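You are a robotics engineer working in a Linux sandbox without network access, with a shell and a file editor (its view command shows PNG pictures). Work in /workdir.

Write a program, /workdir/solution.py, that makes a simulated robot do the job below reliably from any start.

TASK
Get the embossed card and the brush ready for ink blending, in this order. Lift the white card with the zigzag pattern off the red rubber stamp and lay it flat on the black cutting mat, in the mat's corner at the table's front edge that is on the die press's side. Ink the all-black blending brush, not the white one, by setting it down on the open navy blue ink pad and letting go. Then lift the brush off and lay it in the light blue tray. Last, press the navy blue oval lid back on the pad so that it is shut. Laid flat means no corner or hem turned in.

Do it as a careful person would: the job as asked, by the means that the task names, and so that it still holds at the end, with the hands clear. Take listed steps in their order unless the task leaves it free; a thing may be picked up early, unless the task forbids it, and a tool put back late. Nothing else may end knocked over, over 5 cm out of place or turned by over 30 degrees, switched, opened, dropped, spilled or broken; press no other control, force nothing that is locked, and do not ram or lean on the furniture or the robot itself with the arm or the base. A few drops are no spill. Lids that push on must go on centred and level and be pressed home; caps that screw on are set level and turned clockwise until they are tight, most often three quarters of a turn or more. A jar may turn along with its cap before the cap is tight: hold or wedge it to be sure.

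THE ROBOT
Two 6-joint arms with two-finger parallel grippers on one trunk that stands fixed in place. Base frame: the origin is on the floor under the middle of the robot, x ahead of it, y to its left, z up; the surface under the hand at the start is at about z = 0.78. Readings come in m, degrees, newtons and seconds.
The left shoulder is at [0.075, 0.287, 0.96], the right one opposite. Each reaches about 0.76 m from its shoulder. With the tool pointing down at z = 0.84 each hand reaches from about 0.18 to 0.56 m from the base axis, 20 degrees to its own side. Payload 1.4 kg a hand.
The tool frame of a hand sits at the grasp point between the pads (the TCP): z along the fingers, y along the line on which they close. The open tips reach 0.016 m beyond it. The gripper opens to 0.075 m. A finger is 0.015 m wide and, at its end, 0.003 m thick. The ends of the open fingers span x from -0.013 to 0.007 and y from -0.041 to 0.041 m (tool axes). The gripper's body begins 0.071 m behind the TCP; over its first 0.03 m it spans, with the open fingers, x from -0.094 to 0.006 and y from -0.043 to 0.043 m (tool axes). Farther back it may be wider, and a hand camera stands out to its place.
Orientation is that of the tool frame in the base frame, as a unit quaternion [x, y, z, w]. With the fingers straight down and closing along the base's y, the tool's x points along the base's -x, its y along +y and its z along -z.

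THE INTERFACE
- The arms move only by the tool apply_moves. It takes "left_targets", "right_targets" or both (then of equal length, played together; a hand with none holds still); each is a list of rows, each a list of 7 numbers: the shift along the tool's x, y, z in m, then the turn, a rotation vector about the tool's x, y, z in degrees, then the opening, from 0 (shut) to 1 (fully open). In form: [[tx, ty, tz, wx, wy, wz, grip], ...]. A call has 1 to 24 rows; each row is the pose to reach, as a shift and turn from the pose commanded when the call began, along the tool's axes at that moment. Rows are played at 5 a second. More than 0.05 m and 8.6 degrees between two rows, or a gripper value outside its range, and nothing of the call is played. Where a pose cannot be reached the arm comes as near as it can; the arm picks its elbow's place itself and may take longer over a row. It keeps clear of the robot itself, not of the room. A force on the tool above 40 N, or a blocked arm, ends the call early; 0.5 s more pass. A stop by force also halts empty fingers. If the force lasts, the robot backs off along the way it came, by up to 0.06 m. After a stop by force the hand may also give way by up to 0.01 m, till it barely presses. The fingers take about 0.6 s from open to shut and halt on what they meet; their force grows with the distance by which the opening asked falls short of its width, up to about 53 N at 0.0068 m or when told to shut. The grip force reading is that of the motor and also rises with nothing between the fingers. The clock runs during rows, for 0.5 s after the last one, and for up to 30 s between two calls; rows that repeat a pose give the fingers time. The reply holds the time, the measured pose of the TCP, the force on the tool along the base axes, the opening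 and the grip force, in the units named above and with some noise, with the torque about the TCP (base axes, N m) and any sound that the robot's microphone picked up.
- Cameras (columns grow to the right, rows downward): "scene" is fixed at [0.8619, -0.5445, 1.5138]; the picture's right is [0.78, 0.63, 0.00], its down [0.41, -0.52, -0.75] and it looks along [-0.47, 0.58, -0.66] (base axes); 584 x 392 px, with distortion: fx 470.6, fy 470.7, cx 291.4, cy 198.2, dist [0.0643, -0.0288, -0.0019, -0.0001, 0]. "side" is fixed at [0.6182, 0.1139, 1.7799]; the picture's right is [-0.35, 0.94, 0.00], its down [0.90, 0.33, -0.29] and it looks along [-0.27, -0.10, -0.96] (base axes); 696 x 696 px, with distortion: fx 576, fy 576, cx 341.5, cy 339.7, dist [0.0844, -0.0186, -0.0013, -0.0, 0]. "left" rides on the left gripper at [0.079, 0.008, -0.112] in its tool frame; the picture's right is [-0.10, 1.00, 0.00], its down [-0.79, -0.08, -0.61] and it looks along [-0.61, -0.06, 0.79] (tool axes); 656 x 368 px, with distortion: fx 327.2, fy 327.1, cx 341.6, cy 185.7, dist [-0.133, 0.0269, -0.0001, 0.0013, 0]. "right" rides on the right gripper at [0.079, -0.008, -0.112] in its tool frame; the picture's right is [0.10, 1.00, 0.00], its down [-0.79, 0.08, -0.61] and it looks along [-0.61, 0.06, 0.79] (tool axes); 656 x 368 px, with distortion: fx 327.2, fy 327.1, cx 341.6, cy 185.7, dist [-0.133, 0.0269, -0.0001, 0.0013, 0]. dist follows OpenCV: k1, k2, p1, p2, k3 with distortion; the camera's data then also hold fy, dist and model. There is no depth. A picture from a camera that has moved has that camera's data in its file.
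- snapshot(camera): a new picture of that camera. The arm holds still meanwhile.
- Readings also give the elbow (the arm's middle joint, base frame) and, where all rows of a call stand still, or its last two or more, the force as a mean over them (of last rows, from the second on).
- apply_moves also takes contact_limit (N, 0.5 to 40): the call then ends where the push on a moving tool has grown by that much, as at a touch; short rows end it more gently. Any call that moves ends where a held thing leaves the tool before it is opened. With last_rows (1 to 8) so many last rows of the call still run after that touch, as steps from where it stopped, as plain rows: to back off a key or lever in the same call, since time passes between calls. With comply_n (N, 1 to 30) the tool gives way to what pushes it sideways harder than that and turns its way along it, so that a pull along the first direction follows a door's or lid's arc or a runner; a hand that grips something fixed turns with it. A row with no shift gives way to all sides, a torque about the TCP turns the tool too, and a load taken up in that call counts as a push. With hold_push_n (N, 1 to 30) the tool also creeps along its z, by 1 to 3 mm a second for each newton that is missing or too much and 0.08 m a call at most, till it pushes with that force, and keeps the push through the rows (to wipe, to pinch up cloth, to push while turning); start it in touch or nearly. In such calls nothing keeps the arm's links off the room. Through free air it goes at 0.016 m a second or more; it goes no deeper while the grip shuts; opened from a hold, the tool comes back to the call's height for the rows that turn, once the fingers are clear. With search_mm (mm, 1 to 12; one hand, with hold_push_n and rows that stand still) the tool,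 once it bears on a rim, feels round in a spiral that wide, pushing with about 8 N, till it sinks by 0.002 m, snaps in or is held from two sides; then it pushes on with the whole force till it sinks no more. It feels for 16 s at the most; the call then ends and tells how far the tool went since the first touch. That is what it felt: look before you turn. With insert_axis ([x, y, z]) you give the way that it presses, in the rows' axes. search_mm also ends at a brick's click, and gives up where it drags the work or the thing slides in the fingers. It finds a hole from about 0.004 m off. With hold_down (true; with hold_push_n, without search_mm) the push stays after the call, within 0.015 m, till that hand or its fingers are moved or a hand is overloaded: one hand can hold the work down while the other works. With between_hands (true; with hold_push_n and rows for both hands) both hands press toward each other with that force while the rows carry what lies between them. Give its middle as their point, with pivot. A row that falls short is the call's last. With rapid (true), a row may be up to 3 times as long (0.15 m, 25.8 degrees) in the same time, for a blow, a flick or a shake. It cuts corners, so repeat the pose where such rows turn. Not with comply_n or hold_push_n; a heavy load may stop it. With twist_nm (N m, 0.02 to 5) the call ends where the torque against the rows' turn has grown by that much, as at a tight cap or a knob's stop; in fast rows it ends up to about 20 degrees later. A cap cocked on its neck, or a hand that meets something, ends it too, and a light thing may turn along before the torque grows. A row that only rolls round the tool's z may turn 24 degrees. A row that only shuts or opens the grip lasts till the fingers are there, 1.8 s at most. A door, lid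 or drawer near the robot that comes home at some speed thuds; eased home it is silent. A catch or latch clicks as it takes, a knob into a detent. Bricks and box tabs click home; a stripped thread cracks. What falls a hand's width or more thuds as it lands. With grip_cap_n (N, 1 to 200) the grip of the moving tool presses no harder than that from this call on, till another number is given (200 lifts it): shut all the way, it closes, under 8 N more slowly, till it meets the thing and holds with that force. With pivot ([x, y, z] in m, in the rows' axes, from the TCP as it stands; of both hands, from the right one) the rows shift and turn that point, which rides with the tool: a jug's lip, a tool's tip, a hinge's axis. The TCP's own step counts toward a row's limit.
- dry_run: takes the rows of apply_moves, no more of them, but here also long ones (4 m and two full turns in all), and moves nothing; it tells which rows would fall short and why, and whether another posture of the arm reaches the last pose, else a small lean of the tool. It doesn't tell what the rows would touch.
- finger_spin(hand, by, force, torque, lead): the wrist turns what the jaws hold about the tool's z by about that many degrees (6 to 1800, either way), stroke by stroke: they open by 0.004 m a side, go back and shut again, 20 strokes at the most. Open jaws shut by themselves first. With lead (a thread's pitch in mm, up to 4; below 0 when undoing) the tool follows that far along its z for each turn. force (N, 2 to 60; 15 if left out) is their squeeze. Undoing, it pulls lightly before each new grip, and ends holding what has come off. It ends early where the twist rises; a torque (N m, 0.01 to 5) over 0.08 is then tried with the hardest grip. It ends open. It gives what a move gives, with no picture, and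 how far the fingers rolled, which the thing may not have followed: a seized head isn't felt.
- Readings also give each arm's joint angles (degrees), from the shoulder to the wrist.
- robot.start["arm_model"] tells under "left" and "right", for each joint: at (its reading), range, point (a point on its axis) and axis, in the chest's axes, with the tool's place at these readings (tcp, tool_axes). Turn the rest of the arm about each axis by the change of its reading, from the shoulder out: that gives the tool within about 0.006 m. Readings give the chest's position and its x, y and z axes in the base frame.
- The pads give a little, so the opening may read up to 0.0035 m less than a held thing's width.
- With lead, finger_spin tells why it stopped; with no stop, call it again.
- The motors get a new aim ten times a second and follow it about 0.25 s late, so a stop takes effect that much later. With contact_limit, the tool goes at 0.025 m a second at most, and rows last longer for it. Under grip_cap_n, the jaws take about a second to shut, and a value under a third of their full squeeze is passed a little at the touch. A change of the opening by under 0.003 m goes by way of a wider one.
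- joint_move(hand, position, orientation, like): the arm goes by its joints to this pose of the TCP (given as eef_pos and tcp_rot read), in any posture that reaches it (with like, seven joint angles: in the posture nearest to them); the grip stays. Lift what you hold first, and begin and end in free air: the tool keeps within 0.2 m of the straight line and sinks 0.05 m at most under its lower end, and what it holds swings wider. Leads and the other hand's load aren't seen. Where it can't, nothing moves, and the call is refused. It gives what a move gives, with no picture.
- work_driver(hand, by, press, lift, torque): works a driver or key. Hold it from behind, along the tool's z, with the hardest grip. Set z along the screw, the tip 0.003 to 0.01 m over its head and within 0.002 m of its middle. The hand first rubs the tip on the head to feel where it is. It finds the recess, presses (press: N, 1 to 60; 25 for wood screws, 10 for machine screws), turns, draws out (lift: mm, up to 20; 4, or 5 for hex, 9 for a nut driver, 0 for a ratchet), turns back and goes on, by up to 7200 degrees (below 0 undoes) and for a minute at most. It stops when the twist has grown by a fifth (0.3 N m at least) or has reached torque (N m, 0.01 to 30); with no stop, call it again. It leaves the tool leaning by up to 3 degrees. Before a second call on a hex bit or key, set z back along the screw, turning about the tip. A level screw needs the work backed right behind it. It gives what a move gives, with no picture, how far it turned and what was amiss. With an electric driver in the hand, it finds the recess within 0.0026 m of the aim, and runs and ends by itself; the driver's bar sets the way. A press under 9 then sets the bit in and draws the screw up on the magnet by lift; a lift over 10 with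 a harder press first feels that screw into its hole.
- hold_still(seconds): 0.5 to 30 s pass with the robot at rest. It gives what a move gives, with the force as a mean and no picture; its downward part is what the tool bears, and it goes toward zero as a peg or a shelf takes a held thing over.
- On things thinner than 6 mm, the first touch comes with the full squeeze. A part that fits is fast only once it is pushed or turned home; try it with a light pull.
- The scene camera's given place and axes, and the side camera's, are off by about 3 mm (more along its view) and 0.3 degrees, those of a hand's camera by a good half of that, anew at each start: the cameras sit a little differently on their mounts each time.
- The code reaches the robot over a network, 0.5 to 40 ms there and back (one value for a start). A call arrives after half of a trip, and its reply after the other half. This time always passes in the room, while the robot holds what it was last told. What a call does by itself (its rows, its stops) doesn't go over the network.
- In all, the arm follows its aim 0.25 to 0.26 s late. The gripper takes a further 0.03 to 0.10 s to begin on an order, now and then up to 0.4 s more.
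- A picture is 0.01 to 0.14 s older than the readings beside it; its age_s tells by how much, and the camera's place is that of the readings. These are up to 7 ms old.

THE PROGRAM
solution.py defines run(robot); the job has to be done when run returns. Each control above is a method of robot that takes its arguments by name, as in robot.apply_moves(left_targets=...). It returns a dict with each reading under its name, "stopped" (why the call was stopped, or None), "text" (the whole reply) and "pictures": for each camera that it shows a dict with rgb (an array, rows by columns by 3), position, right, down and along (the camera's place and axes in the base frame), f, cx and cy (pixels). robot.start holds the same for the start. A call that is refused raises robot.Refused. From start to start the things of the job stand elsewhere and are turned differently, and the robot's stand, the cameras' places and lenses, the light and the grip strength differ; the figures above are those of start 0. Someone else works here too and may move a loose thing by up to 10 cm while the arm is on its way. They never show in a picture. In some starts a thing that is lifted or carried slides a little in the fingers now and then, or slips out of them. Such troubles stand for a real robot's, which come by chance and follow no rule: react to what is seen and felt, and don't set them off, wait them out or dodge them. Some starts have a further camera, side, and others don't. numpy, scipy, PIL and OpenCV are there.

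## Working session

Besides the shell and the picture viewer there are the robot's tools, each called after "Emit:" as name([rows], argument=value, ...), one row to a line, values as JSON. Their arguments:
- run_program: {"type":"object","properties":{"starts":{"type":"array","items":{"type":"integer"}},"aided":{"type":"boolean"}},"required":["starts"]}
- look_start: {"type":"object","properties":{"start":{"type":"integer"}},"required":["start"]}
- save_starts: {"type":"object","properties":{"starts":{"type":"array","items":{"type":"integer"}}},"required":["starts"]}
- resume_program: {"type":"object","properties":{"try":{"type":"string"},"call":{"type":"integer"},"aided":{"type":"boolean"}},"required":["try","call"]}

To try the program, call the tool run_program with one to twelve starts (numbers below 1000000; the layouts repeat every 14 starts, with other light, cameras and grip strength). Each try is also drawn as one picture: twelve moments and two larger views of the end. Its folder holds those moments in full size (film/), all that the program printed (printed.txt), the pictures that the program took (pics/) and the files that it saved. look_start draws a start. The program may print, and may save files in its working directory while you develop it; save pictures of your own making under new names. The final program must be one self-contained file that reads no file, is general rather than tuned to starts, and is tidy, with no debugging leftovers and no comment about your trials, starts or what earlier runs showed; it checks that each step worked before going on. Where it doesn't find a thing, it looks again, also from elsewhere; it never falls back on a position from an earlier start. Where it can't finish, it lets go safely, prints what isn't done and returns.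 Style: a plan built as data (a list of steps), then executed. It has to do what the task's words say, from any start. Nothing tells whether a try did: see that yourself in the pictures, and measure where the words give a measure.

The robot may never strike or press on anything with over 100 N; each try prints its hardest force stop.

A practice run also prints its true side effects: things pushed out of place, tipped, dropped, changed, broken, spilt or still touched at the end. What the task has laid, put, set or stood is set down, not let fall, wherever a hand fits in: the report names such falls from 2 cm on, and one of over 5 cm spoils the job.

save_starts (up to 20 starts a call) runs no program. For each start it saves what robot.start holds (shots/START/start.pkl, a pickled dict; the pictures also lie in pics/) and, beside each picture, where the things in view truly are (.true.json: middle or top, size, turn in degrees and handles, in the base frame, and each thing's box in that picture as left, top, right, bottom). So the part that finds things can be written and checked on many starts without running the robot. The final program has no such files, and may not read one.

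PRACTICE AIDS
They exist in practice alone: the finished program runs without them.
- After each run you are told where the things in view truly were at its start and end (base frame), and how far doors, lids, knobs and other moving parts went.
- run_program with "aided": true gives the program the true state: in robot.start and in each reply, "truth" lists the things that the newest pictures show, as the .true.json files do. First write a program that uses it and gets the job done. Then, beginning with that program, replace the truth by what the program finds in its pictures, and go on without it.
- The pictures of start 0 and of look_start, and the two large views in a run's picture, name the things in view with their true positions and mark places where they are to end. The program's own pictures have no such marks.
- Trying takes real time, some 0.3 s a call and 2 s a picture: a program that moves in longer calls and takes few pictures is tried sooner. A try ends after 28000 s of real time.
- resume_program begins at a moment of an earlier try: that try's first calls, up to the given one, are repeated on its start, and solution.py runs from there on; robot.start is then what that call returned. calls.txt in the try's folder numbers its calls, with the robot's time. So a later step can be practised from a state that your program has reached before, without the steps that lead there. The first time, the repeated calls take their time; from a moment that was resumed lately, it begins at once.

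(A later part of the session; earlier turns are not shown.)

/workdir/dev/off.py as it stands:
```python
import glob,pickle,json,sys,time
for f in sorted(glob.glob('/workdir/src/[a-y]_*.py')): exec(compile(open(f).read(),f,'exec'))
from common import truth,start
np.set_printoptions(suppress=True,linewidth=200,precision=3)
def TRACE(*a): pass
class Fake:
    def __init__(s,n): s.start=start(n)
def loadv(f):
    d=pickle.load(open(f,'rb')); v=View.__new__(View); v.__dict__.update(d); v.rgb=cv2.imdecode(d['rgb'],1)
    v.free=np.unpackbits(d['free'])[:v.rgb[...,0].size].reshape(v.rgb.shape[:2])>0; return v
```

```bash
cd /workdir; cat src/e_bench.py src/c_things.py
```

```text
# ---------------------------------------------------------------------------- finding things

def viewpoint(spot, turn, z=TRAVEL_Z):
    """The pose with these tool axes, at this height, from which the hand's camera sees a spot well."""
    camera, way = turn @ [0.079, 0, -0.112], turn @ [-0.45, 0, 0.89]
    return pose(turn, spot - camera - way * (spot[2] - z - camera[2]) / way[2])


def viewpoints(arm, spot, slopes_and_rolls):
    poses = (viewpoint(spot, slanted(arm.heading(spot), slope * DEG, roll * DEG * arm.outward))
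             for slope, roll in slopes_and_rolls)
    return (T for T in poses if arm.reaches(T))


GRID_VIEWS = [(85, 0), (80, -60), (65, 0), (80, 60), (55, 80), (55, -60), (52, 0), (42, 80)]
CLOSE_VIEWS = [(90, 90), (90, -45), (90, 0), (75, 95), (75, -95), (60, 95), (60, -95), (45, 95),
               (45, -95), (33, 95), (33, -95)]


class Bench:
    """What is known of the things on the table, and the ways of finding out more."""

    def __init__(self, robot):
        self.body = Body(robot)
        self.places = {}
        self.rolls = defaultdict(int)
        self.doubted = set()        # things that a close look did not find where they were thought to be
        self.calibrated = set()
        self.grid = None            # the mat as first seen: the frame that the arms calibrate in
        self.press_side = None      # 1 if the die press is left of the mat, -1 if right

    def solids(self, thing):
        return shape(thing, self.rolls[thing]).placed(self.places[thing])

    def forget(self, thing):
        """Give up a thing's place, so that it is looked for again, and from elsewhere first."""
        del self.places[thing]
        self.doubted ^= {thing}

    def resting(self, thing, T):
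        """The pose in which a thing lies at this place, given what is under it."""
        def over(support, point=(0, 0, 0)):
            known = support in self.places
            return apply(inverse(self.places[support]) @ T, point)[:2] if known else np.ones(2)

        level = flat(*T[:2, 3], TABLE_Z, yaw_of(T))
        if thing is CARD and np.abs(over(STAMP)).max() < STAMP_SIZE / 2:
            return shift(z=STAMP_Z - TABLE_Z) @ level
        if thing is BRUSH and np.linalg.norm(over(PAD, (BRUSH_HEEL, 0, 0)) / FELT_SIZE) < 0.55:
            return level @ shift(BRUSH_HEEL, 0, FELT_HEIGHT) @ ON_ITS_HEEL
        if thing is BRUSH and (np.abs(over(TRAY)) < TRAY_INSIDE / 2).all():
            return shift(z=TRAY_FLOOR) @ level
        if thing is LID and np.linalg.norm(over(PAD)) < 0.02:
            return shift(z=LID_SEAT) @ level
        return shift(z=MAT_Z - TABLE_Z) @ level if thing in (CARD, STAMP) else level

    def wide_views(self, fixed_first=True):
        """Sets of pictures of the whole table: from the fixed cameras, then from each hand."""
        for source in [None] * fixed_first + self.body.arms + [None] * (not fixed_first):
            for arm in self.body.arms:
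                arm.park()
            yield self.body.overview() if source is None else self.sweep(source)

    def sweep(self, arm):
        views, arm.opening = [], FULL_OPENING
        for heading, slope in ((45, 70), (5, 70), (0, 90), (-50, 90), (-45, 70)):
            turn = slanted(arm.outward * heading * DEG, slope * DEG, 0)
            ahead = rot_z(arm.outward * heading * DEG)[:2, 0]
            goal = pose(turn, np.r_[arm.shoulder[:2] + 0.28 * ahead, TABLE_Z + 0.2])
            if arm.reaches(goal):
                arm.travel(goal)
                views.append(arm.look())
        return views

    def find(self, thing):
        """Where a thing is; if that is not known, it is looked for all over its part of the table."""
        if thing in self.places:
            return self.places[thing]
        if thing is MAT:
            around, reach = shift(0.7, 0, TABLE_Z), (0.25, 0.7)
        elif thing in (CARD, STAMP):
            around, reach = shift(z=0.004) @ self.find(MAT), np.array(MAT_SIZE) / 2 + 0.02
        else:
            around, reach = shift(0.39, 0, TABLE_Z), (0.23, 0.6)
        for views in self.wide_views(thing not in self.doubted):
            sightings = [s for view in views for s in self.spot(view, thing, around, reach)]
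            if sightings:
                self.places[thing] = max(sightings, key=Sighting.merit).pose
                return self.places[thing]
        raise StepFailed(f"the {thing.name} is not to be seen")

    def spot(self, view, thing, around, reach):
        """Search one picture for a thing. Gives the sure sightings."""
        rolls = BRUSH_ROLLS[:3] if thing is BRUSH else [0]
        finds = (search(view, shape(thing, roll), around, reach) for roll in rolls)
        sightings = (self.sight(view, thing, T) for T, score in finds if score > UNSEEN + 0.23 * thing.enough)
        return [s for s in sightings if s.matched > thing.enough and s.in_sight > thing.least_seen]

    def sight(self, view, thing, T):
        """Fit a thing that is expected near a pose."""
        pixels = thing.grain * 3 * view.focal / np.linalg.norm((view.pose - T)[:3, 3])
        first = int(np.clip(pixels, 5, 24))
        reaches = first, first // 2 + 1, 4
        if thing is BRUSH:
            rough = fit_brush(view, self.resting(BRUSH, T), reaches, self.rolls[BRUSH])
            sighting = fit_brush(view, self.resting(BRUSH, rough.pose), reaches, self.rolls[BRUSH])
        else:
            sighting = fit([view], thing, self.resting(thing, T), reaches)
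        TRACE('   fit', thing.name, sighting.roll, round(sighting.matched, 2), round(sighting.in_sight, 2), ERR(thing, sighting.pose))
        return sighting

    def measure(self, view, thing):
        """Place a known thing anew from a close picture. Gives how far it was off, or None."""
        before = self.places[thing]
        sighting = self.sight(view, thing, before)
        if sighting.matched < thing.enough or sighting.in_sight < 0.3:
            nearby = self.spot(view, thing, flat(*before[:3, 3], 0), 0.14)
            sighting = max(nearby, key=Sighting.merit, default=sighting)
        if sighting.matched < 0.8 * thing.enough or sighting.in_sight < 0.3:
            return None
        turned = yaw_of(sighting.pose) - yaw_of(before)
        self.places[thing] = sighting.pose @ pose(rot_z(wrap(turned, thing.period) - turned))
        self.rolls[thing] = sighting.roll
        return apart(sighting.pose, before)

    def crowding(self, thing, T, others=()):
        """How far a thing in this pose reaches over the cluttered mat, the stand or other things."""
        points = np.vstack(thing.placed(T))
        depths = [0, STAND_FRONT + 0.01 - points[:, 0].min()]
        for other, margin in [(MAT, -0.01)] + [(other, 0.01) for other in others]:
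            half = np.vstack(other.solids)[:, :2].max(0) + margin
            depths.append((half - np.abs(apply(inverse(self.find(other)), points)[:, :2])).min(1).max())
        return max(depths)

    def free_places(self, thing, others):
        """Poses near a thing, the nearest first, in which it would lie on the bare table."""
        here = flat(*self.places[thing][:2, 3], TABLE_Z, yaw_of(self.places[thing]))
        steps = np.linspace(-0.12, 0.12, 7)
        ways = sorted((10 * np.hypot(x, y) + abs(turn), x, y, turn)
                      for x, y, turn in product(steps, steps, np.linspace(-90, 90, 7) * DEG))
        places = [(cost, here @ flat(x, y, 0, turn)) for cost, x, y, turn in ways]
        return [(cost, T) for cost, T in places if not self.crowding(thing, T, others)]

    def inspect(self, arm, thing, turn=None):
        """Go and measure a thing from close by, trying other sides if need be. Gives the picture."""
        spot = self.find(thing)[:3, 3]
        self.prepare(arm)
        first = [] if turn is None else [T for T in [viewpoint(spot, turn)] if arm.reaches(T)]
        for goal in chain(first, islice(viewpoints(arm, spot, CLOSE_VIEWS), 2)):
            arm.rise()
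            arm.opening = FULL_OPENING
            arm.travel(goal)
            view = arm.look()
            if self.measure(view, thing) is not None:
                return view
        self.forget(thing)
        raise StepFailed(f"the {thing.name} is not where it was seen before")

    def prepare(self, arm):
        """Clear the way for an arm; before its first job, let it learn its error from the grid."""
        self.body.other(arm).park()
        if arm in self.calibrated:
            return
        spot = apply(self.grid, [0.07 - MAT_SIZE[0] / 2, arm.outward * (MAT_SIZE[1] / 2 - 0.08), 0])
        arm.opening, looks = FULL_OPENING, {}
        for goal in islice(viewpoints(arm, spot, GRID_VIEWS), 5):
            arm.travel(goal)
            looks[arm.look(self.grid)] = arm.joints()
        for view, q in looks.items():
            view.pose = arm.tool(q) @ arm.camera()
        mat, matched, *_ = fit(list(looks), MAT, self.places[MAT], (30, 12, 4))
        TRACE('mat by hand', round(matched, 2), ERR(MAT, mat))
        if matched > 0.5:       # the grid leaves a shift by whole squares open; the mat's edges settle it
            arm.error[DRIFT] += spot - apply(mat @ inverse(self.places[MAT]), spot)
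        self.calibrated.add(arm)


def find_mat(bench):
    mat = bench.find(MAT)
    if mat[:2, 0] @ mat[:2, 3] < 0:
        mat = mat @ pose(rot_z(np.pi))      # its x then points away from the table's front edge
    bench.places[MAT], bench.grid = mat, shift(z=MAT_Z - TABLE_Z) @ mat


def find_press_side(bench):
    """The die press is the one large green thing beside the mat."""
    areas = {1: 0, -1: 0}                   # square centimetres
    for views in bench.wide_views():
        for side, view in product(areas, views):
            spots = np.meshgrid(np.arange(-0.5, 0.35, 0.01), side * np.arange(0.33, 1, 0.01), 0.04)
            pixels = view.project(apply(bench.grid, np.stack(spots, -1)[:, :, 0]))
            like, free = view.sample(GREEN(*view.hsv), pixels)
            areas[side] = max(areas[side], ndimage.binary_opening(free & (like > 0.5), np.ones((3, 3))).sum())
        side = max(areas, key=areas.get)
        if areas[side] > 75 + areas[-side]:
            bench.press_side = side
            return
    raise StepFailed("the die press is not to be seen")


# ---------------------------------------------------------------------------- the things

def ramp(value, zero, one):
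    return np.clip((value - zero) / (one - zero), 0, 1)


def tinted(hue, pale, rich, brightest=9.0):
    """A colour test: how well hue, saturation and value fit, from 0 to 1."""
    return lambda h, s, v: (ramp(np.abs(wrap(h - hue, 360)), 20, 11) * ramp(s, pale, rich)
                            * ramp(v * s, 0.04, 0.08) * ramp(v, brightest + 0.15, brightest))


def grey(darkest, brightest):
    return lambda h, s, v: (ramp(v, darkest - 0.12, darkest) * ramp(v, brightest + 0.15, brightest)
                            * ramp(v * s, 0.11 + 0.1 * v, 0.06 + 0.1 * v))


def oval(length, width, z, x=0.0, count=72):
    angle = np.linspace(0, 2 * np.pi, count, endpoint=False)
    return np.c_[x + length / 2 * np.cos(angle), width / 2 * np.sin(angle), np.full(count, z)]


def slab(length, width, height, corner):
    rim = oval(2 * corner, 2 * corner, 0, count=16)
    inner = np.array([length, width]) / 2 - corner
    return np.vstack([rim + c for c in box((-inner[0], inner[0]), (-inner[1], inner[1]), (0, height))])


def brush_solids():
    spine = [(-77.5, 7.6, 3), (-66.7, 9.2, 9), (-56.7, 11, 12.6), (-44.7, 12.6, 14.3), (-33.7, 14.5, 14.2),
             (-21.7, 16.3, 12), (-9.7, 17.7, 8.5), (2.3, 18.5, 6.4), (16.3, 19, 6), (34.3, 18, 7.3)]
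    ribs = [oval(girth, girth, x, count=16)[:, [2, 0, 1]] + [0, 0, z] for x, z, girth in np.array(spine) / 1000]
    head = [oval(*HEAD_SIZE * size, z, BRUSH_HEAD, 36)
            for z, size in ((0, 0.89), (0.0138, 1), (0.0186, 0.88), (0.0224, 0.6), (0.0245, 0.2))]
    return [np.vstack(head)] + [np.vstack(pair) for pair in zip(ribs, ribs[1:])]


# How far a fit may take a pose, along and about the thing's own axes.
ON_LEVEL = (0.02, 0.02, 0.0015, 1e-5, 1e-5, 0.3)
TUMBLED = (0.02, 0.02, 0.004, 1e-5, 0.04, 0.3)
IN_HAND = (0.006, 0.002, 0.002, 0.01, 0.04, 0.1)


@dataclass(eq=False)
class Thing:
    """How a thing looks. Its frame lies in the middle of its foot, with x along its length."""
    name: str
    solids: list            # convex clouds of points
    colour: Callable
    contrast: tuple         # weights of log red, green and blue: the sum drops by 1 at a clear outline
    grain: float            # the step of a search for it
    enough: float = 0.65    # the share of its outline in sight that has to match
    least_seen: float = 0.7     # the share of it that a search has to have in sight
    period: float = np.pi   # it looks the same after this turn
    ceiling: float = np.inf
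    is_line: bool = False
    freedom: tuple = ON_LEVEL

    def placed(self, T):
        return [apply(T, solid) for solid in self.solids]

    def level(self, view):
        return np.minimum(np.log(view.balanced + 0.03) @ np.float32(self.contrast), self.ceiling)


CARD_SIZE = np.array([0.140, 0.108])
STAMP_SIZE, STAMP_Z = 0.152, MAT_Z + 0.006
BRUSH_HEAD, BRUSH_HEEL = 0.0535, 0.033      # the middle and the rear end of the bristles
HEAD_SIZE, BRUSH_NECK = np.array([0.0485, 0.0346]), (0.011, 0, 0.019)
BRUSH_ROLLS = (0, 80, -80, 105, -105, 130, -130, 155, -155, 180)    # degrees; it lies so after a fall
FELT_SIZE, FELT_HEIGHT = np.array([0.0844, 0.0534]), 0.014
ON_ITS_HEEL = pose(rot([0, -8.5 * DEG, 0])) @ shift(-BRUSH_HEEL)      # as the brush leans on the pad
LID_HEIGHT, LID_SEAT = 0.012, 0.008         # the seat is the height of its foot when loose on the pad
TRAY_INSIDE, TRAY_FLOOR = np.array([0.170, 0.125]), 0.003

NAVY, GREEN = tinted(230, 0.06, 0.14), tinted(160, 0.12, 0.2)
MAT = Thing("cutting mat", [slab(*MAT_SIZE, 0.002, 0.012)], grey(0, 0.7), (-1.2, -1.2, 0), 0.008,
            enough=0.55, least_seen=0.33)
STAMP = Thing("rubber stamp", [slab(STAMP_SIZE, STAMP_SIZE, 0.006, 0.002)], tinted(12, 0.15, 0.3, 0.62),
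              (2.5, -1.25, -1.25), 0.004, enough=0.3, least_seen=0.5, period=np.pi / 2)
CARD = Thing("card", [slab(*CARD_SIZE, 0.001, 0.0005)], grey(0.5, 9), (0, 1, 1), 0.003,
             enough=0.6, least_seen=0.55)
BRUSH = Thing("black brush", brush_solids(), grey(0, 0.4), (0.3, 0.3, -2.4), 0.0025, period=2 * np.pi)
PAD = Thing("ink pad", [np.vstack([oval(*FELT_SIZE, z) for z in (0.0103, FELT_HEIGHT)])],
            tinted(230, 0.12, 0.25), (-1.8, -1.8, 2.4), 0.0025, enough=0.75)
LID = Thing("lid", [np.vstack([oval(0.0977, 0.0673, z) for z in (0, LID_HEIGHT)])],
            NAVY, (-2.7, -2.7, 4.4), 0.003)
LID_RING = Thing("lid's white ring", [oval(0.0908, 0.0598, LID_HEIGHT)], NAVY, (3, 3, 0), 0, is_line=True)
TRAY = Thing("tray", [slab(0.179, 0.134, 0.020, 0.012)], tinted(199, 0.08, 0.18), (-5, 0, 5), 0.007,
             enough=0.48, least_seen=0.5, ceiling=1.2)

UNSEEN = 0.3        # what a hidden stretch of an outline counts for in a search


@lru_cache
def rolled(roll):
    """The pose of the brush when it lies rolled over by so many degrees, its neck where it was."""
    points = np.vstack(BRUSH.solids) - BRUSH_NECK
    turns = (rot([0, pitch * DEG, 0]) @ rot([roll * DEG, 0, 0]) for pitch in range(-5, 6))
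    turn = max(turns, key=lambda R: (points @ R[2]).min())
    return pose(turn, [BRUSH_NECK[0], 0, -(points @ turn[2]).min()] - turn @ BRUSH_NECK)


@lru_cache
def shape(thing, roll):
    return replace(thing, solids=thing.placed(rolled(roll)), freedom=TUMBLED) if roll else thing


def outline(project, thing, T, most=300):
    """Points of the thing, in its own frame, on its projected outline, and the outward normals."""
    hulls = []
    for solid in thing.solids:
        pixels = project(apply(T, solid)).astype(np.float32)
        order = cv2.convexHull(pixels, returnPoints=False)[:, 0]
        order = np.r_[order, order[0]]
        hulls.append((solid[order], pixels[order]))
    points, normals = [], []
    for corners, pixels in hulls:
        run = np.diff(pixels, axis=0)
        lengths = np.linalg.norm(run, axis=1) + 1e-6
        ends = np.r_[0, np.cumsum(lengths)]
        for along in np.arange(1.5, ends[-1] - 0.1, max(3, ends[-1] / most)):
            i = np.searchsorted(ends, along) - 1
            part, normal = (along - ends[i]) / lengths[i], np.array([run[i, 1], -run[i, 0]]) / lengths[i]
            outside = tuple((pixels[i] + part * run[i] + normal).tolist())
            if all(cv2.pointPolygonTest(other, outside, False) < 0 for _, other in hulls):
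                points.append(corners[i] + part * (corners[i + 1] - corners[i]))
                normals.append(normal)
    return np.reshape(points, (-1, 3)), np.reshape(normals, (-1, 2))


def edge_maps(view, thing, spots):
    """For 16 outward directions, how much each spot of a level looks like the thing's outline."""
    pixels, way = view.project(spots), view.pose[:3, 3] - spots
    like, free = view.sample(thing.colour(*view.hsv), pixels)
    level = view.sample(thing.level(view), pixels)[0]
    steep = ramp(way[..., 2] / np.linalg.norm(way, axis=2), 0.2, 0.4)
    layers = np.dstack([like, level, free * steep * (spots[..., 0] > STAND_FRONT)]).astype(np.float32)
    maps = []
    for x, y, _ in oval(2, 2, 0, count=16):
        shifts = (np.float32([[1, 0, cells * x], [0, 1, cells * y]]) for cells in (1.6, -1.6, -2.6))
        inner, outer, beyond = (cv2.warpAffine(layers, s, spots.shape[1::-1]) for s in shifts)
        seen = np.minimum(inner[..., 2], beyond[..., 2])
        drop = inner[..., 1] - np.maximum(outer[..., 1], beyond[..., 1])
        maps.append(seen * inner[..., 0] * ramp(drop, 0.3, 1) + (1 - seen) * UNSEEN)
    return np.float32(maps)


def search(view, thing, around, reach):
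    """The pose that best fits a picture, within reach of a level frame, and a score up to 1."""
    step = thing.grain
    points, normals = outline(lambda p: p[:, :2] / 0.0015, thing, np.eye(4), most=64)
    half = int(np.hypot(*points[:, :2].T).max() / step) + 2
    xs, ys = (step * np.arange(-int(r / step) - half, int(r / step) + half + 1)
              for r in np.broadcast_to(reach, 2))
    height = np.vstack(thing.solids)[:, 2].mean()
    maps = edge_maps(view, thing, apply(around, np.stack(np.meshgrid(xs, ys, height), -1)[:, :, 0]))
    best = (None, -1)
    for yaw in np.linspace(0, thing.period, int(thing.period * half / 1.5), endpoint=False):
        cells = np.round((points @ rot_z(yaw).T)[:, :2] / step).astype(int) + half
        ways = np.round((np.arctan2(normals[:, 1], normals[:, 0]) + yaw) * 8 / np.pi).astype(int) % 16
        score = np.zeros((len(ys) - 2 * half, len(xs) - 2 * half), np.float32)
        for way, (column, row) in zip(ways, cells):
            score += maps[way, row:row + score.shape[0], column:column + score.shape[1]]
        score = cv2.GaussianBlur(score, (3, 3), 0.5) / len(points)
        row, column = np.unravel_index(score.argmax(), score.shape)
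        if score[row, column] > best[1]:
            best = around @ flat(xs[column + half], ys[row + half], 0, yaw), float(score[row, column])
    return best


def edges(view, thing, T, reach):
    """Look across the expected outline for the real one, up to so many pixels away.

    Gives the matched points, their normals, the pixels found, and the counts of the outline's
    points that are in sight and in all.
    """
    points, normals = outline(view.project, thing, T)
    if not len(points):
        return points, normals, normals, 0, 1
    clear = int(np.clip(0.012 * view.focal / np.linalg.norm((view.pose - T)[:3, 3]), 6, 30))
    clear = 6 if thing.is_line else clear       # half pixels outside in which the drop must last
    steps = 0.5 * np.arange(-2 * reach - 6, 2 * reach + clear + 1)
    lines = view.project(apply(T, points))[:, None] + normals[:, None] * steps[:, None]
    like, free = view.sample(thing.colour(*view.hsv), lines)
    colours, level = (view.sample(image, lines)[0] for image in (view.balanced, thing.level(view)))
    at = np.arange(4 * reach + 1) + 6
    outside = np.where(free, level, -np.inf)[:, at[:, None] + np.arange(6, clear + 1)].max(2)
    if thing.is_line:
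        strength = -ndimage.gaussian_filter1d(colours.mean(2), 1.8, axis=1, order=2)
        drop = level[:, at] - np.maximum(level[:, at - 6], outside)
    else:
        strength = np.linalg.norm(ndimage.gaussian_filter1d(colours, 1.8, axis=1, order=1), axis=2)
        drop = level[:, at - 6] - outside
    both_free = free[:, at - 6] & free[:, at + 6]
    fitting = like[:, at - 6] * ramp(drop, 0.3, 1) * both_free
    rows, best = np.arange(len(points)), (strength[:, at] * fitting).argmax(1)
    before, peak, after = (strength[rows, at[best] + i] for i in (-1, 0, 1))
    fine = np.clip((after - before) / np.maximum(4 * peak - 2 * before - 2 * after, 1e-9), -1, 1)
    found = lines[rows, at[best]] + 0.5 * fine[:, None] * normals
    in_sight = both_free[:, 2 * reach]
    good = in_sight & (fitting[rows, best] > 0.25)
    return points[good], normals[good], found[good], in_sight.sum(), len(points)


class Sighting(NamedTuple):
    pose: np.ndarray
    matched: float      # the share of the outline in sight that fits
    in_sight: float     # the share of the outline that is in sight
    roll: int = 0       # degrees, of a brush that has fallen over

    def merit(self):
        return self.matched * self.in_sight ** 0.5


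def fit(views, thing, T, reaches, freedom=None):
    """Draw a pose onto the outline seen, looking across it by so many pixels in each round."""
    change, prior = np.zeros(6), np.array(freedom or thing.freedom) ** -2
    for reach in reaches:
        matches = [edges(view, thing, T @ nudge(change), reach) for view in views]

        def misses(x):
            return np.concatenate([((view.project(apply(T @ nudge(x), points)) - found) * normals).sum(1)
                                   for view, (points, normals, found, _, _) in zip(views, matches)])

        for scale in np.geomspace(reach / 2, 0.8, 6):
            miss = misses(change)
            slope = np.stack([(misses(change + e) - miss) / 1e-5 for e in np.eye(6) * 1e-5], 1)
            weighted = slope * (0.3 / (1 + (miss / scale) ** 2))[:, None]
            change = change - np.linalg.solve(weighted.T @ slope + np.diag(prior),
                                              weighted.T @ miss + change * prior)
    in_sight = sum(m[3] for m in matches)
    matched = (np.abs(misses(change)) < 2).sum()
    return Sighting(T @ nudge(change), matched / (in_sight + 5), max(m[3] / m[4] for m in matches))


def fit_brush(view, T, reaches, last_roll):
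    """Fit the brush at each roll. Some have like outlines, but upright its head's glossy back glints."""
    fits = {roll: fit([view], shape(BRUSH, roll), T, reaches)._replace(roll=roll) for roll in BRUSH_ROLLS}
    back = [oval(*HEAD_SIZE * size, 0.022, BRUSH_HEAD) for size in np.linspace(0.05, 0.7, 12)]
    light, free = view.sample(view.balanced.min(2), view.project(apply(fits[0].pose, back)))
    if free.mean() < 0.9:
        return fits[last_roll]
    handicap = 0.15 if light[free].max() > np.median(light) + 0.2 else -0.03
    return max(fits.values(), key=lambda s: s.merit() - handicap * bool(s.roll))
```

```bash
cd /workdir; cat dev/rep.sh dev/ed.py; for s in 5 7 11; do echo == $s; wc -l runs/026_start$s/out.txt; grep -nE 'STEP|FAILED|DROPPED|STAG|grasp|width' runs/026_start$s/out.txt | cut -c1-130 | tail -32; done
```

```text
#!/bin/bash
# rep.sh RUN [regex]
for d in /workdir/runs/$1*; do echo == $(basename $d); grep -E "${2:-FAILED|Error|set at|pressed|card beyond|REPLY|grasp}" $d/out.txt | sed -E 's/at \[[^]]*\] -?[0-9]+ ERR/E/g; s/ +/ /g' | cut -c1-${3:-130}; done
def sub(f,a,b):
    f='/workdir/src/'+[x for x in __import__('os').listdir('/workdir/src') if x.startswith(f)][0]
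    s=open(f).read(); assert s.count(a)>=1,(f,a); open(f,'w').write(s.replace(a,b))
def block(f,a,z,b):
    """replace from the start of a up to (not including) z"""
    f='/workdir/src/'+[x for x in __import__('os').listdir('/workdir/src') if x.startswith(f)][0]
    s=open(f).read(); i=s.index(a); j=s.index(z,i+1) if z else len(s); open(f,'w').write(s[:i]+b+s[j:])
== 5
174 runs/026_start5/out.txt
57:[69] width 0.0059
60:[74] DROPPED [ 0.27  -0.033  0.844]
61:[74] FAILED staged drop
62:[78] STEP set the black  119.3
63:[78] grasp right 0.3 6.0 [ 0.  0. -1.] -1.0
74:[94] width 0.0059
94:[113] STEP lay the brush  167.0
95:[113] grasp right 0.3 6.0 [ 0.  0. -1.] -1.0
106:[129] width 0.0059
109:[134] DROPPED [ 0.375 -0.187  0.841]
110:[134] FAILED staged drop
111:[138] STEP lay the brush  201.3
112:[138] grasp right 0.3 6.0 [ 0.  0. -1.] -1.0
123:[146] FAILED the black brush needs another grasp than was planned
124:[148] STEP lay the brush  220.0
125:[148] grasp right 0.3 6.0 [ 0.  0. -1.] -1.0
130:[152] FAILED the black brush needs another grasp than was planned
131:[152] STEP lay the brush  225.7
132:[152] grasp right 0.3 6.0 [ 0.  0. -1.] -1.0
140:[160] FAILED the black brush needs another grasp than was planned
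141:[162] STEP lay the brush  240.4
142:[162] grasp right 0.3 6.0 [ 0.  0. -1.] -1.0
147:[166] FAILED the black brush needs another grasp than was planned
148:[166] STEP lay the brush  246.2
149:[166] grasp right 0.3 6.0 [ 0.  0. -1.] -1.0
157:[174] FAILED the black brush needs another grasp than was planned
158:[176] STEP lay the brush  260.5
159:[176] grasp right 0.3 6.0 [ 0.  0. -1.] -1.0
164:[180] FAILED the black brush needs another grasp than was planned
165:[180] STEP lay the brush  266.3
166:[180] grasp right 0.3 6.0 [ 0.  0. -1.] -1.0
174:[188] FAILED the black brush needs another grasp than was planned
== 7
144 runs/026_start7/out.txt
4:[4] STEP find the die p 8.3
22:[25] grasp left 2.0 6.0 [-0.   -0.34 -0.94] 1.0
37:[54] width 0.006
50:[67] grasp left 3.0 6.0 [-0.   -0.5  -0.87] 1.0
53:[69] STAGING the black brush needs another grasp than was planned
54:[69] STAGED
55:[69] STEP set the black  99.9
56:[69] grasp right 0.88 6.0 [ 0.  0. -1.] -1.0
67:[85] FAILED the black brush needs another grasp than was planned
68:[85] STEP set the black  132.5
69:[85] grasp left 2.0 6.0 [ 0.    0.34 -0.94] 1.0
78:[101] width 0.006
81:[108] DROPPED [0.33  0.135 0.826]
82:[108] FAILED staged drop
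83:[112] STEP set the black  174.7
84:[112] grasp left 2.0 6.0 [ 0.    0.34 -0.94] 1.0
90:[114] FAILED the black brush needs another grasp than was planned
91:[114] STEP set the black  177.5
92:[114] grasp left 3.0 6.0 [ 0.    0.5  -0.87] 1.0
102:[132] FAILED the left arm stopped: stopped in row 1 (left hand): the force on the tool passed its limit at 40 N (the readings 
106:[135] STEP set the black  201.9
107:[135] grasp left 3.0 6.0 [ 0.    0.5  -0.87] 1.0
123:[141] FAILED the black brush is not under the hand
126:[143] STEP set the black  217.3
127:[143] grasp left 3.4 6.0 [ 0.    0.5  -0.87] 1.0
131:[145] FAILED the black brush needs another grasp than was planned
132:[145] STEP set the black  219.0
133:[145] grasp left 2.4 6.0 [ 0.    0.34 -0.94] 1.0
137:[147] FAILED the black brush needs another grasp than was planned
138:[147] STEP set the black  221.2
139:[147] grasp left 3.4 6.0 [ 0.    0.5  -0.87] 1.0
143:[149] FAILED the black brush needs another grasp than was planned
== 11
197 runs/026_start11/out.txt
37:[50] width 0.0061
48:[61] STAGED
49:[61] STEP set the black  86.6
50:[61] grasp right 3.67 6.0 [-0.24 -0.24 -0.94] -1.0
67:[87] width 0.0061
70:[94] DROPPED [0.316 0.043 0.837]
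71:[94] FAILED staged drop
72:[98] STEP set the black  145.4
73:[98] grasp right 0.0 6.0 [ 0.  0. -1.] 1.0
81:[103] FAILED the black brush needs another grasp than was planned
82:[103] STEP set the black  154.8
83:[103] grasp left 2.0 6.0 [-0.24 -0.24 -0.94] 1.0
92:[118] width 0.0058
101:[131] grasp left 3.0 6.0 [ 0.    0.5  -0.87] 1.0
116:[148] width 0.0058
128:[161] grasp left 3.0 6.0 [ 0.    0.5  -0.87] 1.0
137:[169] FAILED the black brush needs another grasp than was planned
138:[171] STEP set the black  263.1
139:[171] grasp left 3.4 6.0 [-0.35  0.35 -0.87] 0.9
148:[179] FAILED the black brush is not under the hand
149:[181] STEP set the black  278.6
150:[181] grasp left 3.0 6.0 [ 0.    0.5  -0.87] 1.0
159:[189] FAILED the black brush needs another grasp than was planned
160:[191] STEP set the black  292.6
161:[191] grasp left 3.4 6.0 [-0.35  0.35 -0.87] 0.9
170:[197] FAILED the black brush is not under the hand
171:[199] STEP set the black  305.8
172:[199] grasp left 3.0 6.0 [ 0.    0.5  -0.87] 1.0
181:[205] FAILED the black brush needs another grasp than was planned
182:[207] STEP set the black  318.2
183:[207] grasp left 3.4 6.0 [-0.35  0.35 -0.87] 0.9
193:[221] FAILED the left arm stopped: stopped in row 1 (left hand): the force on the tool passed its limit at 40 N (the readings 
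```

```bash
cd /workdir; f(){ sed -n "$2p" runs/026_start$1/out.txt | sed -E 's/ +/ /g' | cut -c1-190; echo; }; f 5 111,140; f 7 83,143; f 11 128,197; cat dev/vs.py src/z_dbg.py
```

```text
[138] STEP lay the brush 201.3
[138] grasp right 0.3 6.0 [ 0. 0. -1.] -1.0
[140] look right [ 0.2633 -0.3902 0.8955]
[140] fit tray 0 0.84 0.69 at [ 0.294 -0.404 0.781] 128 ERR [ 0. -4.8 1.3] -0.3 tilt 0/0
[142] look right [ 0.3424 -0.2427 0.8956]
[142] fit black brush 80 0.0 1.0 at [ 0.37 -0.196 0.789] 60 ERR [-41.2 30.9 9. ] 26.9 tilt 9/137
[142] fit black brush 0 0.77 0.78 at [ 0.407 -0.228 0.779] 38 ERR [-3.1 0.5 -0.9] 4.5 tilt 0/137
[142] fit black brush 0 0.82 0.48 at [ 0.347 -0.275 0.78 ] -141 ERR [-63. -46.9 -0.3] -173.5 tilt 0/137
[142] fit black brush 0 0.75 0.77 at [ 0.408 -0.227 0.779] 37 ERR [-2.5 0.8 -0.7] 4.5 tilt 0/137
[145] settle 0 [ 0.4156 -0.2209 0.8251] [-0.2 0.9 0.1] [0. 0. 0.] [0.0, -0.3, 1.7]
[146] look right [ 0.4158 -0.2217 0.825 ]
[146] fit black brush -130 0.87 0.67 at [ 0.407 -0.225 0.778] 33 ERR [-2.8 2.8 -2.3] 0.3 tilt 1/137
[146] FAILED the black brush needs another grasp than was planned
[148] STEP lay the brush 220.0
[148] grasp right 0.3 6.0 [ 0. 0. -1.] -1.0
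[150] look right [ 0.2639 -0.3881 0.8941]
[150] fit tray 0 0.9 0.69 at [ 0.294 -0.404 0.781] 128 ERR [ 0.2 -4.9 0.7] -0.2 tilt 0/0
[152] look right [ 0.3736 -0.2464 0.8943]
[152] fit black brush 0 0.66 1.0 at [ 0.406 -0.227 0.779] 39 ERR [-3.9 1. -1. ] 5.5 tilt 0/137
[152] FAILED the black brush needs another grasp than was planned
[152] STEP lay the brush 225.7
[152] grasp right 0.3 6.0 [ 0. 0. -1.] -1.0
[154] look right [ 0.2641 -0.3876 0.8937]
[154] fit tray 0 0.81 0.69 at [ 0.294 -0.404 0.781] 128 ERR [-0.5 -5.1 1. ] -0.5 tilt 0/0
[156] look right [ 0.3796 -0.2517 0.8948]
[156] fit black brush 0 0.71 1.0 at [ 0.407 -0.227 0.779] 38 ERR [-3.1 1. -0.9] 4.8 tilt 0/137
[159] settle 0 [ 0.4156 -0.2203 0.8251] [-0.8 0.5 0.3] [0. 0. 0.] [-0.1, 0.5, 1.2]
[160] look right [ 0.4163 -0.2208 0.8248]
[160] fit black brush -130 0.88 0.65 at [ 0.406 -0.226 0.778] 33 ERR [-3.6 2.5 -1.6] 0.4 tilt 1/137
[160] FAILED the black brush needs another grasp than was planned

[112] STEP set the black 174.7
[112] grasp left 2.0 6.0 [ 0. 0.34 -0.94] 1.0
[114] look left [0.3044 0.1694 0.893 ]
[114] fit black brush -155 0.04 1.0 at [0.334 0.126 0.78 ] 165 ERR [ -9.8 -33.1 -0.1] -1.5 tilt 0/179
[114] fit black brush 180 0.8 1.0 at [0.348 0.153 0.777] 167 ERR [ 2.8 -5.6 -2.7] 0.5 tilt 4/179
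[114] fit black brush 180 0.8 1.0 at [0.348 0.153 0.777] 168 ERR [ 2.8 -5.6 -2.7] 0.5 tilt 4/179
[114] fit black brush 180 0.8 1.0 at [0.348 0.153 0.777] 168 ERR [ 2.8 -5.6 -2.7] 0.5 tilt 4/179
[114] FAILED the black brush needs another grasp than was planned
[114] STEP set the black 177.5
[114] grasp left 3.0 6.0 [ 0. 0.5 -0.87] 1.0
[116] look left [0.3095 0.2334 0.8956]
[116] fit black brush 180 0.72 1.0 at [0.347 0.153 0.776] 168 ERR [ 2.2 -6.1 -3.6] 0.7 tilt 4/179
[121] settle 2 [0.3361 0.1592 0.8105] [ 1.5 -0.5 1.6] [ 4.1 -1.3 4.5] [-2.9, 0.8, 1.2]
[122] look left [0.3346 0.1597 0.8089]
[122] fit black brush 180 0.79 0.68 at [0.349 0.151 0.775] 169 ERR [ 4. -7.9 -5. ] 1.6 tilt 5/179
[125] settle 2 [0.3378 0.1573 0.8019] [-0.5 -0.8 0. ] [-0.7 -1.4 0.3] [4.3, 2.9, 2.7]
[127] settle 1 [0.3378 0.1573 0.7949] [ 0.2 0.3 -6.1] [-0.1 -0.3 -7.6] [1.9, 3.6, 11.4]
[131] settle 3 [0.3378 0.1573 0.7889] [ 0. 0.3 -11.4] [ 0.2 0.6 -7.6] [0.5, 6.0, 16.5]
[132] REPLY 198.8 ['stops so far: 1, the hardest at 40 N', 'stopped in row 1 (left hand): the force on the tool passed its limit at 40 N (the readings are from after the stop); the commanded
[132] FAILED the left arm stopped: stopped in row 1 (left hand): the force on the tool passed its limit at 40 N (the readings are from after the stop); the commanded pose is now the measured
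[133] REPLY 199.9 ['stops so far: 1, the hardest at 40 N']
[134] REPLY 201.2 ['stops so far: 1, the hardest at 40 N']
[135] REPLY 201.9 ['stops so far: 1, the hardest at 40 N']
[135] STEP set the black 201.9
[135] grasp left 3.0 6.0 [ 0. 0.5 -0.87] 1.0
[136] REPLY 203.7 ['stops so far: 1, the hardest at 40 N']
[137] look left [0.3048 0.2312 0.8948]
[137] fit black brush 80 0.0 1.0 at [0.349 0.151 0.78 ] 169 ERR [29.1 76.9 0. ] 6.6 tilt 0/150
[137] fit black brush 155 0.66 0.91 at [0.323 0.073 0.778] 161 ERR [ 2.9 -0.6 -1.7] -1.0 tilt 1/150
[137] fit black brush 180 0.67 0.89 at [0.323 0.071 0.777] 159 ERR [ 2.9 -3.5 -3.2] -3.1 tilt 0/150
[137] fit black brush -80 0.59 0.77 at [0.376 0.059 0.781] -33 ERR [ 55.9 -14.8 1.4] 165.2 tilt 0/150
[138] REPLY 208.3 ['stops so far: 1, the hardest at 40 N']
[139] REPLY 209.6 ['stops so far: 1, the hardest at 40 N']
[140] REPLY 211.1 ['stops so far: 1, the hardest at 40 N']
[140] settle 0 [0.3141 0.0782 0.8118] [-0.2 -1.1 -0.1] [0. 0. 0.] [0.9, 0.4, 2.0]
[141] look left [0.3143 0.0793 0.8119]
[141] fit black brush 0 0.5 0.68 at [0.326 0.074 0.778] 165 ERR [ 3.6 -7.3 -2.4] 3.3 tilt 0/179
[141] fit black brush 180 0.31 0.49 at [0.326 0.085 0.779] -17 ERR [ 3.9 3.8 -0.7] -178.9 tilt 0/179
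[141] fit black brush 180 0.3 0.56 at [0.325 0.077 0.779] -25 ERR [ 2.8 -4.3 -0.8] 172.8 tilt 0/179
[141] fit black brush 180 0.36 0.23 at [0.245 0.109 0.777] 159 ERR [-76.5 27.9 -2.7] -3.2 tilt 1/179
[141] FAILED the black brush is not under the hand
[142] REPLY 216.2 ['stops so far: 1, the hardest at 40 N']
[143] REPLY 217.3 ['stops so far: 1, the hardest at 40 N']
[143] STEP set the black 217.3
[143] grasp left 3.4 6.0 [ 0. 0.5 -0.87] 1.0
[144] REPLY 219.0 ['stops so far: 1, the hardest at 40 N']
[145] look left [0.3056 0.1493 0.8925]
[145] fit black brush 80 0.68 1.0 at [0.329 0.082 0.778] 162 ERR [ 5.5 1. -2.4] -0.0 tilt 5/179
[145] FAILED the black brush needs another grasp than was planned
[145] STEP set the black 219.0
[145] grasp left 2.4 6.0 [ 0. 0.34 -0.94] 1.0
[146] REPLY 221.2 ['stops so far: 1, the hardest at 40 N']
[147] look left [0.292 0.1413 0.8941]
[147] fit black brush 180 0.71 1.0 at [0.326 0.073 0.776] 163 ERR [ 3. -7.6 -3.7] 1.2 tilt 4/179
[147] FAILED the black brush needs another grasp than was planned
[147] STEP set the black 221.2
[147] grasp left 3.4 6.0 [ 0. 0.5 -0.87] 1.0
[148] REPLY 223.4 ['stops so far: 1, the hardest at 40 N']
[149] look left [0.2922 0.157 0.8965]
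[149] fit black brush 80 0.67 1.0 at [0.329 0.081 0.778] 162 ERR [ 6.3 0.7 -2.2] -0.1 tilt 5/179
[149] FAILED the black brush needs another grasp than was planned

[161] grasp left 3.0 6.0 [ 0. 0.5 -0.87] 1.0
[163] look left [0.3541 0.1501 0.8981]
[163] fit black brush 180 0.64 1.0 at [0.35 0.067 0.774] 141 ERR [-1.8 2.3 -5.6] -0.8 tilt 1/179
[163] fit black brush 180 0.56 1.0 at [0.351 0.074 0.781] 139 ERR [-1.3 8.9 1.3] -3.3 tilt 1/179
[163] fit black brush 180 0.64 1.0 at [0.35 0.067 0.774] 141 ERR [-1.9 2.4 -5.7] -0.9 tilt 1/179
[163] fit black brush 180 0.59 1.0 at [0.35 0.075 0.782] 139 ERR [-1.5 9.5 1.7] -3.5 tilt 1/179
[168] settle 2 [0.3441 0.0774 0.8091] [ 0.7 -0.5 0.3] [ 0.8 -1.9 1.9] [0.5, 1.5, 0.7]
[169] look left [0.3434 0.0779 0.8088]
[169] fit black brush 180 0.74 0.66 at [0.353 0.065 0.773] 145 ERR [ 0.1 0.6 -6.6] 2.8 tilt 3/179
[169] FAILED the black brush needs another grasp than was planned
[171] STEP set the black 263.1
[171] grasp left 3.4 6.0 [-0.35 0.35 -0.87] 0.9
[173] look left [0.2817 0.1836 0.8955]
[173] fit black brush 180 0.73 1.0 at [0.356 0.064 0.775] 143 ERR [ 3.4 -0.3 -5.2] 0.8 tilt 4/179
[178] settle 2 [0.346 0.0754 0.8089] [ 0.2 -0.2 -0.1] [ 3. -2.3 5.4] [-2.8, 1.6, 0.1]
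[179] look left [0.3458 0.0756 0.8091]
[179] fit black brush 0 0.49 0.7 at [0.358 0.065 0.778] 147 ERR [ 6.2 0.4 -1.5] 5.3 tilt 0/179
[179] fit black brush 0 0.51 0.68 at [0.358 0.066 0.779] 147 ERR [ 5.9 0.9 -1.3] 5.4 tilt 0/179
[179] fit black brush 0 0.49 0.7 at [0.358 0.065 0.778] 147 ERR [ 6.2 0.4 -1.5] 5.3 tilt 0/179
[179] fit black brush 180 0.29 0.38 at [0.324 0.103 0.777] 136 ERR [-28.6 38. -3.4] -5.7 tilt 1/179
[179] FAILED the black brush is not under the hand
[181] STEP set the black 278.6
[181] grasp left 3.0 6.0 [ 0. 0.5 -0.87] 1.0
[183] look left [0.3519 0.1548 0.8959]
[183] fit black brush 180 0.64 1.0 at [0.351 0.067 0.775] 142 ERR [-1.2 2.6 -5.1] -0.3 tilt 2/179
[183] fit black brush 180 0.64 1.0 at [0.351 0.068 0.775] 141 ERR [-1.3 2.7 -5.4] -0.5 tilt 1/179
[183] fit black brush 180 0.64 1.0 at [0.351 0.068 0.775] 142 ERR [-1.3 2.7 -5.3] -0.5 tilt 1/179
[183] fit black brush 0 0.47 0.86 at [0.338 0.099 0.78 ] 134 ERR [-14.1 33.6 0.4] -8.4 tilt 0/179
[188] settle 2 [0.3446 0.0776 0.8095] [-0.2 0.1 -0.1] [ 1.4 -2.4 3.2] [-3.1, 1.8, 1.2]
[189] look left [0.3448 0.0775 0.8096]
[189] fit black brush 180 0.76 0.65 at [0.353 0.065 0.774] 145 ERR [ 0. 0.5 -6.5] 2.8 tilt 3/179
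[189] FAILED the black brush needs another grasp than was planned
[191] STEP set the black 292.6
[191] grasp left 3.4 6.0 [-0.35 0.35 -0.87] 0.9
[193] look left [0.2795 0.1843 0.8951]
[193] fit black brush 180 0.78 1.0 at [0.356 0.064 0.775] 143 ERR [ 3.5 -0.6 -5. ] 0.8 tilt 4/179
[196] settle 0 [0.346 0.0751 0.809 ] [-0.2 -1.3 0.6] [0. 0. 0.] [2.5, 0.1, 1.5]
[197] look left [0.3463 0.0764 0.8084]
[197] fit black brush 0 0.46 0.71 at [0.359 0.066 0.778] 148 ERR [ 6.6 0.6 -1.5] 5.7 tilt 0/179
[197] fit black brush 0 0.46 0.69 at [0.357 0.067 0.779] 147 ERR [ 5.4 1.7 -0.7] 5.1 tilt 0/179
[197] fit black brush 180 0.31 0.86 at [0.356 0.066 0.778] -47 ERR [ 3.9 0.8 -2.2] 170.6 tilt 2/179
[197] fit black brush 180 0.3 0.39 at [0.322 0.103 0.776] 136 ERR [-29.6 38.4 -3.9] -5.7 tilt 0/179
[197] FAILED the black brush is not under the hand
[199] STEP set the black 305.8
[199] grasp left 3.0 6.0 [ 0. 0.5 -0.87] 1.0
[201] look left [0.3513 0.1547 0.8958]
[201] fit black brush 180 0.64 1.0 at [0.351 0.067 0.775] 142 ERR [-1.2 2.6 -5. ] -0.2 tilt 2/179
[201] fit black brush 180 0.62 1.0 at [0.351 0.068 0.775] 142 ERR [-1.2 2.8 -5. ] -0.5 tilt 1/179
[201] fit black brush 180 0.62 1.0 at [0.351 0.068 0.775] 142 ERR [-1.2 2.9 -5. ] -0.5 tilt 1/179
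[201] fit black brush 0 0.49 0.87 at [0.338 0.098 0.78 ] 134 ERR [-14.1 33.3 0.5] -8.3 tilt 0/179
[204] settle 0 [0.3446 0.0776 0.8096] [-0.1 -1.2 0.2] [0. 0. 0.] [0.3, -0.4, 1.4]
[205] look left [0.3447 0.0788 0.8094]
[205] fit black brush 180 0.72 0.66 at [0.353 0.065 0.774] 145 ERR [ 0.5 0.2 -5.8] 2.9 tilt 4/179
[205] FAILED the black brush needs another grasp than was planned
[207] STEP set the black 318.2
[207] grasp left 3.4 6.0 [-0.35 0.35 -0.87] 0.9
[209] look left [0.2762 0.1891 0.8945]
[209] fit black brush 180 0.79 1.0 at [0.356 0.063 0.775] 143 ERR [ 3.8 -1.4 -5.1] 0.7 tilt 4/179
[212] settle 0 [0.3464 0.0744 0.809 ] [ 0.4 -1.1 0.6] [0. 0. 0.] [0.0, 0.9, 2.1]
[213] look left [0.346 0.0754 0.8084]
[213] fit black brush 180 0.68 0.69 at [0.356 0.064 0.778] 145 ERR [ 3.3 -0. -2.2] 3.2 tilt 6/179
[214] settle 0 [0.3454 0.0753 0.8042] [ 0.5 -0.4 -0.1] [0. 0. 0.] [5.7, -2.5, -3.2]
[216] settle 1 [0.3454 0.0753 0.7972] [-0.8 0.7 -3. ] [-1.1 0.8 -6.2] [-1.8, 1.6, 9.3]
[220] settle 3 [0.3454 0.0753 0.7912] [ 0.4 1.6 -8.4] [ 0.5 4.3 -8.5] [-3.5, 5.3, 16.6]
[221] REPLY 334.8 ['stops so far: 1, the hardest at 40 N', 'stopped in row 1 (left hand): the force on the tool passed its limit at 40 N (the readings are from after the stop); the commanded
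[221] FAILED the left arm stopped: stopped in row 1 (left hand): the force on the tool passed its limit at 40 N (the readings are from after the stop); the commanded pose is now the measured
[222] REPLY 336.0 ['stops so far: 1, the hardest at 40 N']
[223] REPLY 337.3 ['stops so far: 1, the hardest at 40 N']
[224] REPLY 338.1 ['stops so far: 1, the hardest at 40 N']
[225] REPLY 342.6 ['stops so far: 1, the hardest at 40 N']

# vs.py RUN cols width [t] patterns : sheet of saved views, t = overlay truth
from off import *
import os
def toutline(t):
    if 'own_corners' in t: return np.array(t['own_corners'])
    T=flat(*t['centre'][:2],t['foot_top_z'][1],t['yaw']*DEG); a,b=np.array(t['size'][:2])/2
    if 'ink pad' in t['name']:
        k=np.linspace(0,2*np.pi,40); return apply(T,np.c_[a*np.cos(k),b*np.sin(k),0*k])
    if 'brush' in t['name']: T[2,3]=t['centre'][2]+0.003
    return apply(T,[[-a,-b,0],[a,-b,0],[a,b,0],[-a,b,0]])
def draw(im,v,P,col):
    P=np.concatenate([np.linspace(P[i],P[(i+1)%len(P)],6) for i in range(len(P))])
    if (apply(inverse(v.pose),P)[:,2]>0.02).all(): cv2.polylines(im,[(v.project(P)*16).astype(np.int32)],True,col,1,cv2.LINE_AA,4)
def sheet(ims,cols,W,names=None,H=None):
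    H=H or W*368//656; out=[]
    for i,im in enumerate(ims):
        k=min(W/im.shape[1],H/im.shape[0]); im=cv2.resize(im,None,fx=k,fy=k,interpolation=cv2.INTER_AREA if k<1 else cv2.INTER_LINEAR)[:H,:W]; c=np.zeros((H,W,3),np.uint8); c[:im.shape[0],:im.shape[1]]=im
        if names: cv2.putText(c,str(names[i]),(3,H-6),0,0.45,(255,255,0),1)
        out.append(c)
    while len(out)%cols: out.append(out[0]*0)
    cv2.imwrite('/workdir/dev/t.png',np.vstack([np.hstack(out[i:i+cols]) for i in range(0,len(out),cols)])[...,::-1])
if __name__=='__main__':
    run=sorted(glob.glob(f'/workdir/runs/{sys.argv[1]}*'))[0]; pats=sys.argv[4:]; ims=[]; names=[]
    for f in [f for p in pats if p!='t' for f in sorted(glob.glob(f'{run}/v{p}*.pkl'))]:
        v=loadv(f); im=v.rgb.copy()
        if 't' in pats:
            for n in ('ink pad','ink pad lid','blending brush','powder tray','zigzag card'):
                if n in v.truth: draw(im,v,toutline(v.truth[n]),(0,255,0))
        ims.append(im); names.append(os.path.basename(f)[:-4])
    sheet(ims,int(sys.argv[2]),int(sys.argv[3]),names)


import pickle, builtins
np.set_printoptions(suppress=True, linewidth=200, precision=4)
_OUT = open('out.txt', 'w')
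_N = [0]
def TRACE(*a):
    builtins.print(f'[{_N[0]}]', *a, file=_OUT, flush=True)
class _Spy:
    def __init__(s, r): s._r = r; s.start = r.start; s.Refused = r.Refused; s.truth = {}; s._t(r.start)
    def _t(s, r):
        for t in r.get('truth', []):
            if t['name'] == 'ink pad lid' and abs(t['size'][0] - 0.098) > 0.003: continue
            if t['name'] in ('blending brush', 'ink pad', 'ink pad lid') and np.hypot(*t['centre'][:2]) > 0.66: continue
            if t['name'] == 'powder tray' and 'top' in t: continue
            s.truth.setdefault(t['name'], {}).update(t)
    def __getattr__(s, n):
        f = getattr(s._r, n)
        def g(**k):
            r = f(**k); _N[0] += 1; s._t(r)
            if n != 'snapshot':
                x = [l for l in r['text'].split('\n') if not l.startswith(('time_s', 'left_', 'right_', 'chest', 'left joints', 'right joints'))]
                if x: TRACE('REPLY', r.get('time_s'), x)
            return r
        return g
def ERR(th, T, arm=None):
    if arm and SPY.truth: arm.look()
    t = SPY.truth.get({BRUSH: 'blending brush', PAD: 'ink pad', LID: 'ink pad lid', TRAY: 'powder tray', CARD: 'zigzag card', MAT: 'cutting mat', STAMP: 'rubber background stamp'}[th])
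    s = f'at {T[:3, 3].round(3)} {yaw_of(T) / DEG:.0f}'
    if not t: return s
    if th is CARD:
        c = np.array(t['own_corners']); e = c[3] - c[0] + c[2] - c[1]; G = flat(*c.mean(0) - [0, 0, 0.001], np.arctan2(e[1], e[0])); x = f'z {c[:, 2]}'
    else:
        G = flat(*t['centre'], t['yaw'] * DEG + (th is MAT) * np.pi / 2); T = T @ shift(z=t['size'][2] / 2 - 0.001 * (th is BRUSH)); x = f"tilt {np.arccos(min(1, T[2, 2])) / DEG:.0f}/{t['tilt']}"
    return f'{s} ERR {((T - G)[:3, 3] * 1000).round(1)} {wrap(yaw_of(T) - yaw_of(G), th.period) / DEG:.1f} {x}'
def _save(v, tag, arm=None):
    d = dict(rgb=v.rgb, focal=v.focal, matrix=v.matrix, dist=v.dist, pose=v.pose, free=np.packbits(v.free), truth={k: dict(t) for k, t in SPY.truth.items()})
    if arm: d.update(tool=arm.tool(), width=arm.reading('width'), error=arm.error, mount=arm.mount)
    d['rgb'] = cv2.imencode('.png', v.rgb)[1]
    pickle.dump(d, open(f'v{_N[0]:03d}_{tag}.pkl', 'wb'))
_look = Arm.look
def _l(self, *a, **k):
    n = len(self.sightings); before = self.tool()
    v = _look(self, *a, **k); _save(v, self.side, self)
    d = difference(self.tool(), before)
    TRACE('look', self.side, self.tool()[:3, 3].round(4), *(('grid', (d[:3] * 1000).round(1), (d[3:] / DEG).round(2), 'off', (self.error[OFFSET] / DEG).round(1), 'mnt', (self.error[MOUNT] * 1000).round(1)) if len(self.sightings) > n else ()))
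    return v
Arm.look = _l
_ov = Body.overview
def _o(self):
    vs = _ov(self)
    for v, n in zip(vs, self.cameras): _save(v, n)
    return vs
Body.overview = _o
_run = run
def run(robot):
    global SPY
    SPY = _Spy(robot)
    try:
        _run(SPY)
    except Exception:
        import traceback; TRACE(traceback.format_exc()); raise
```

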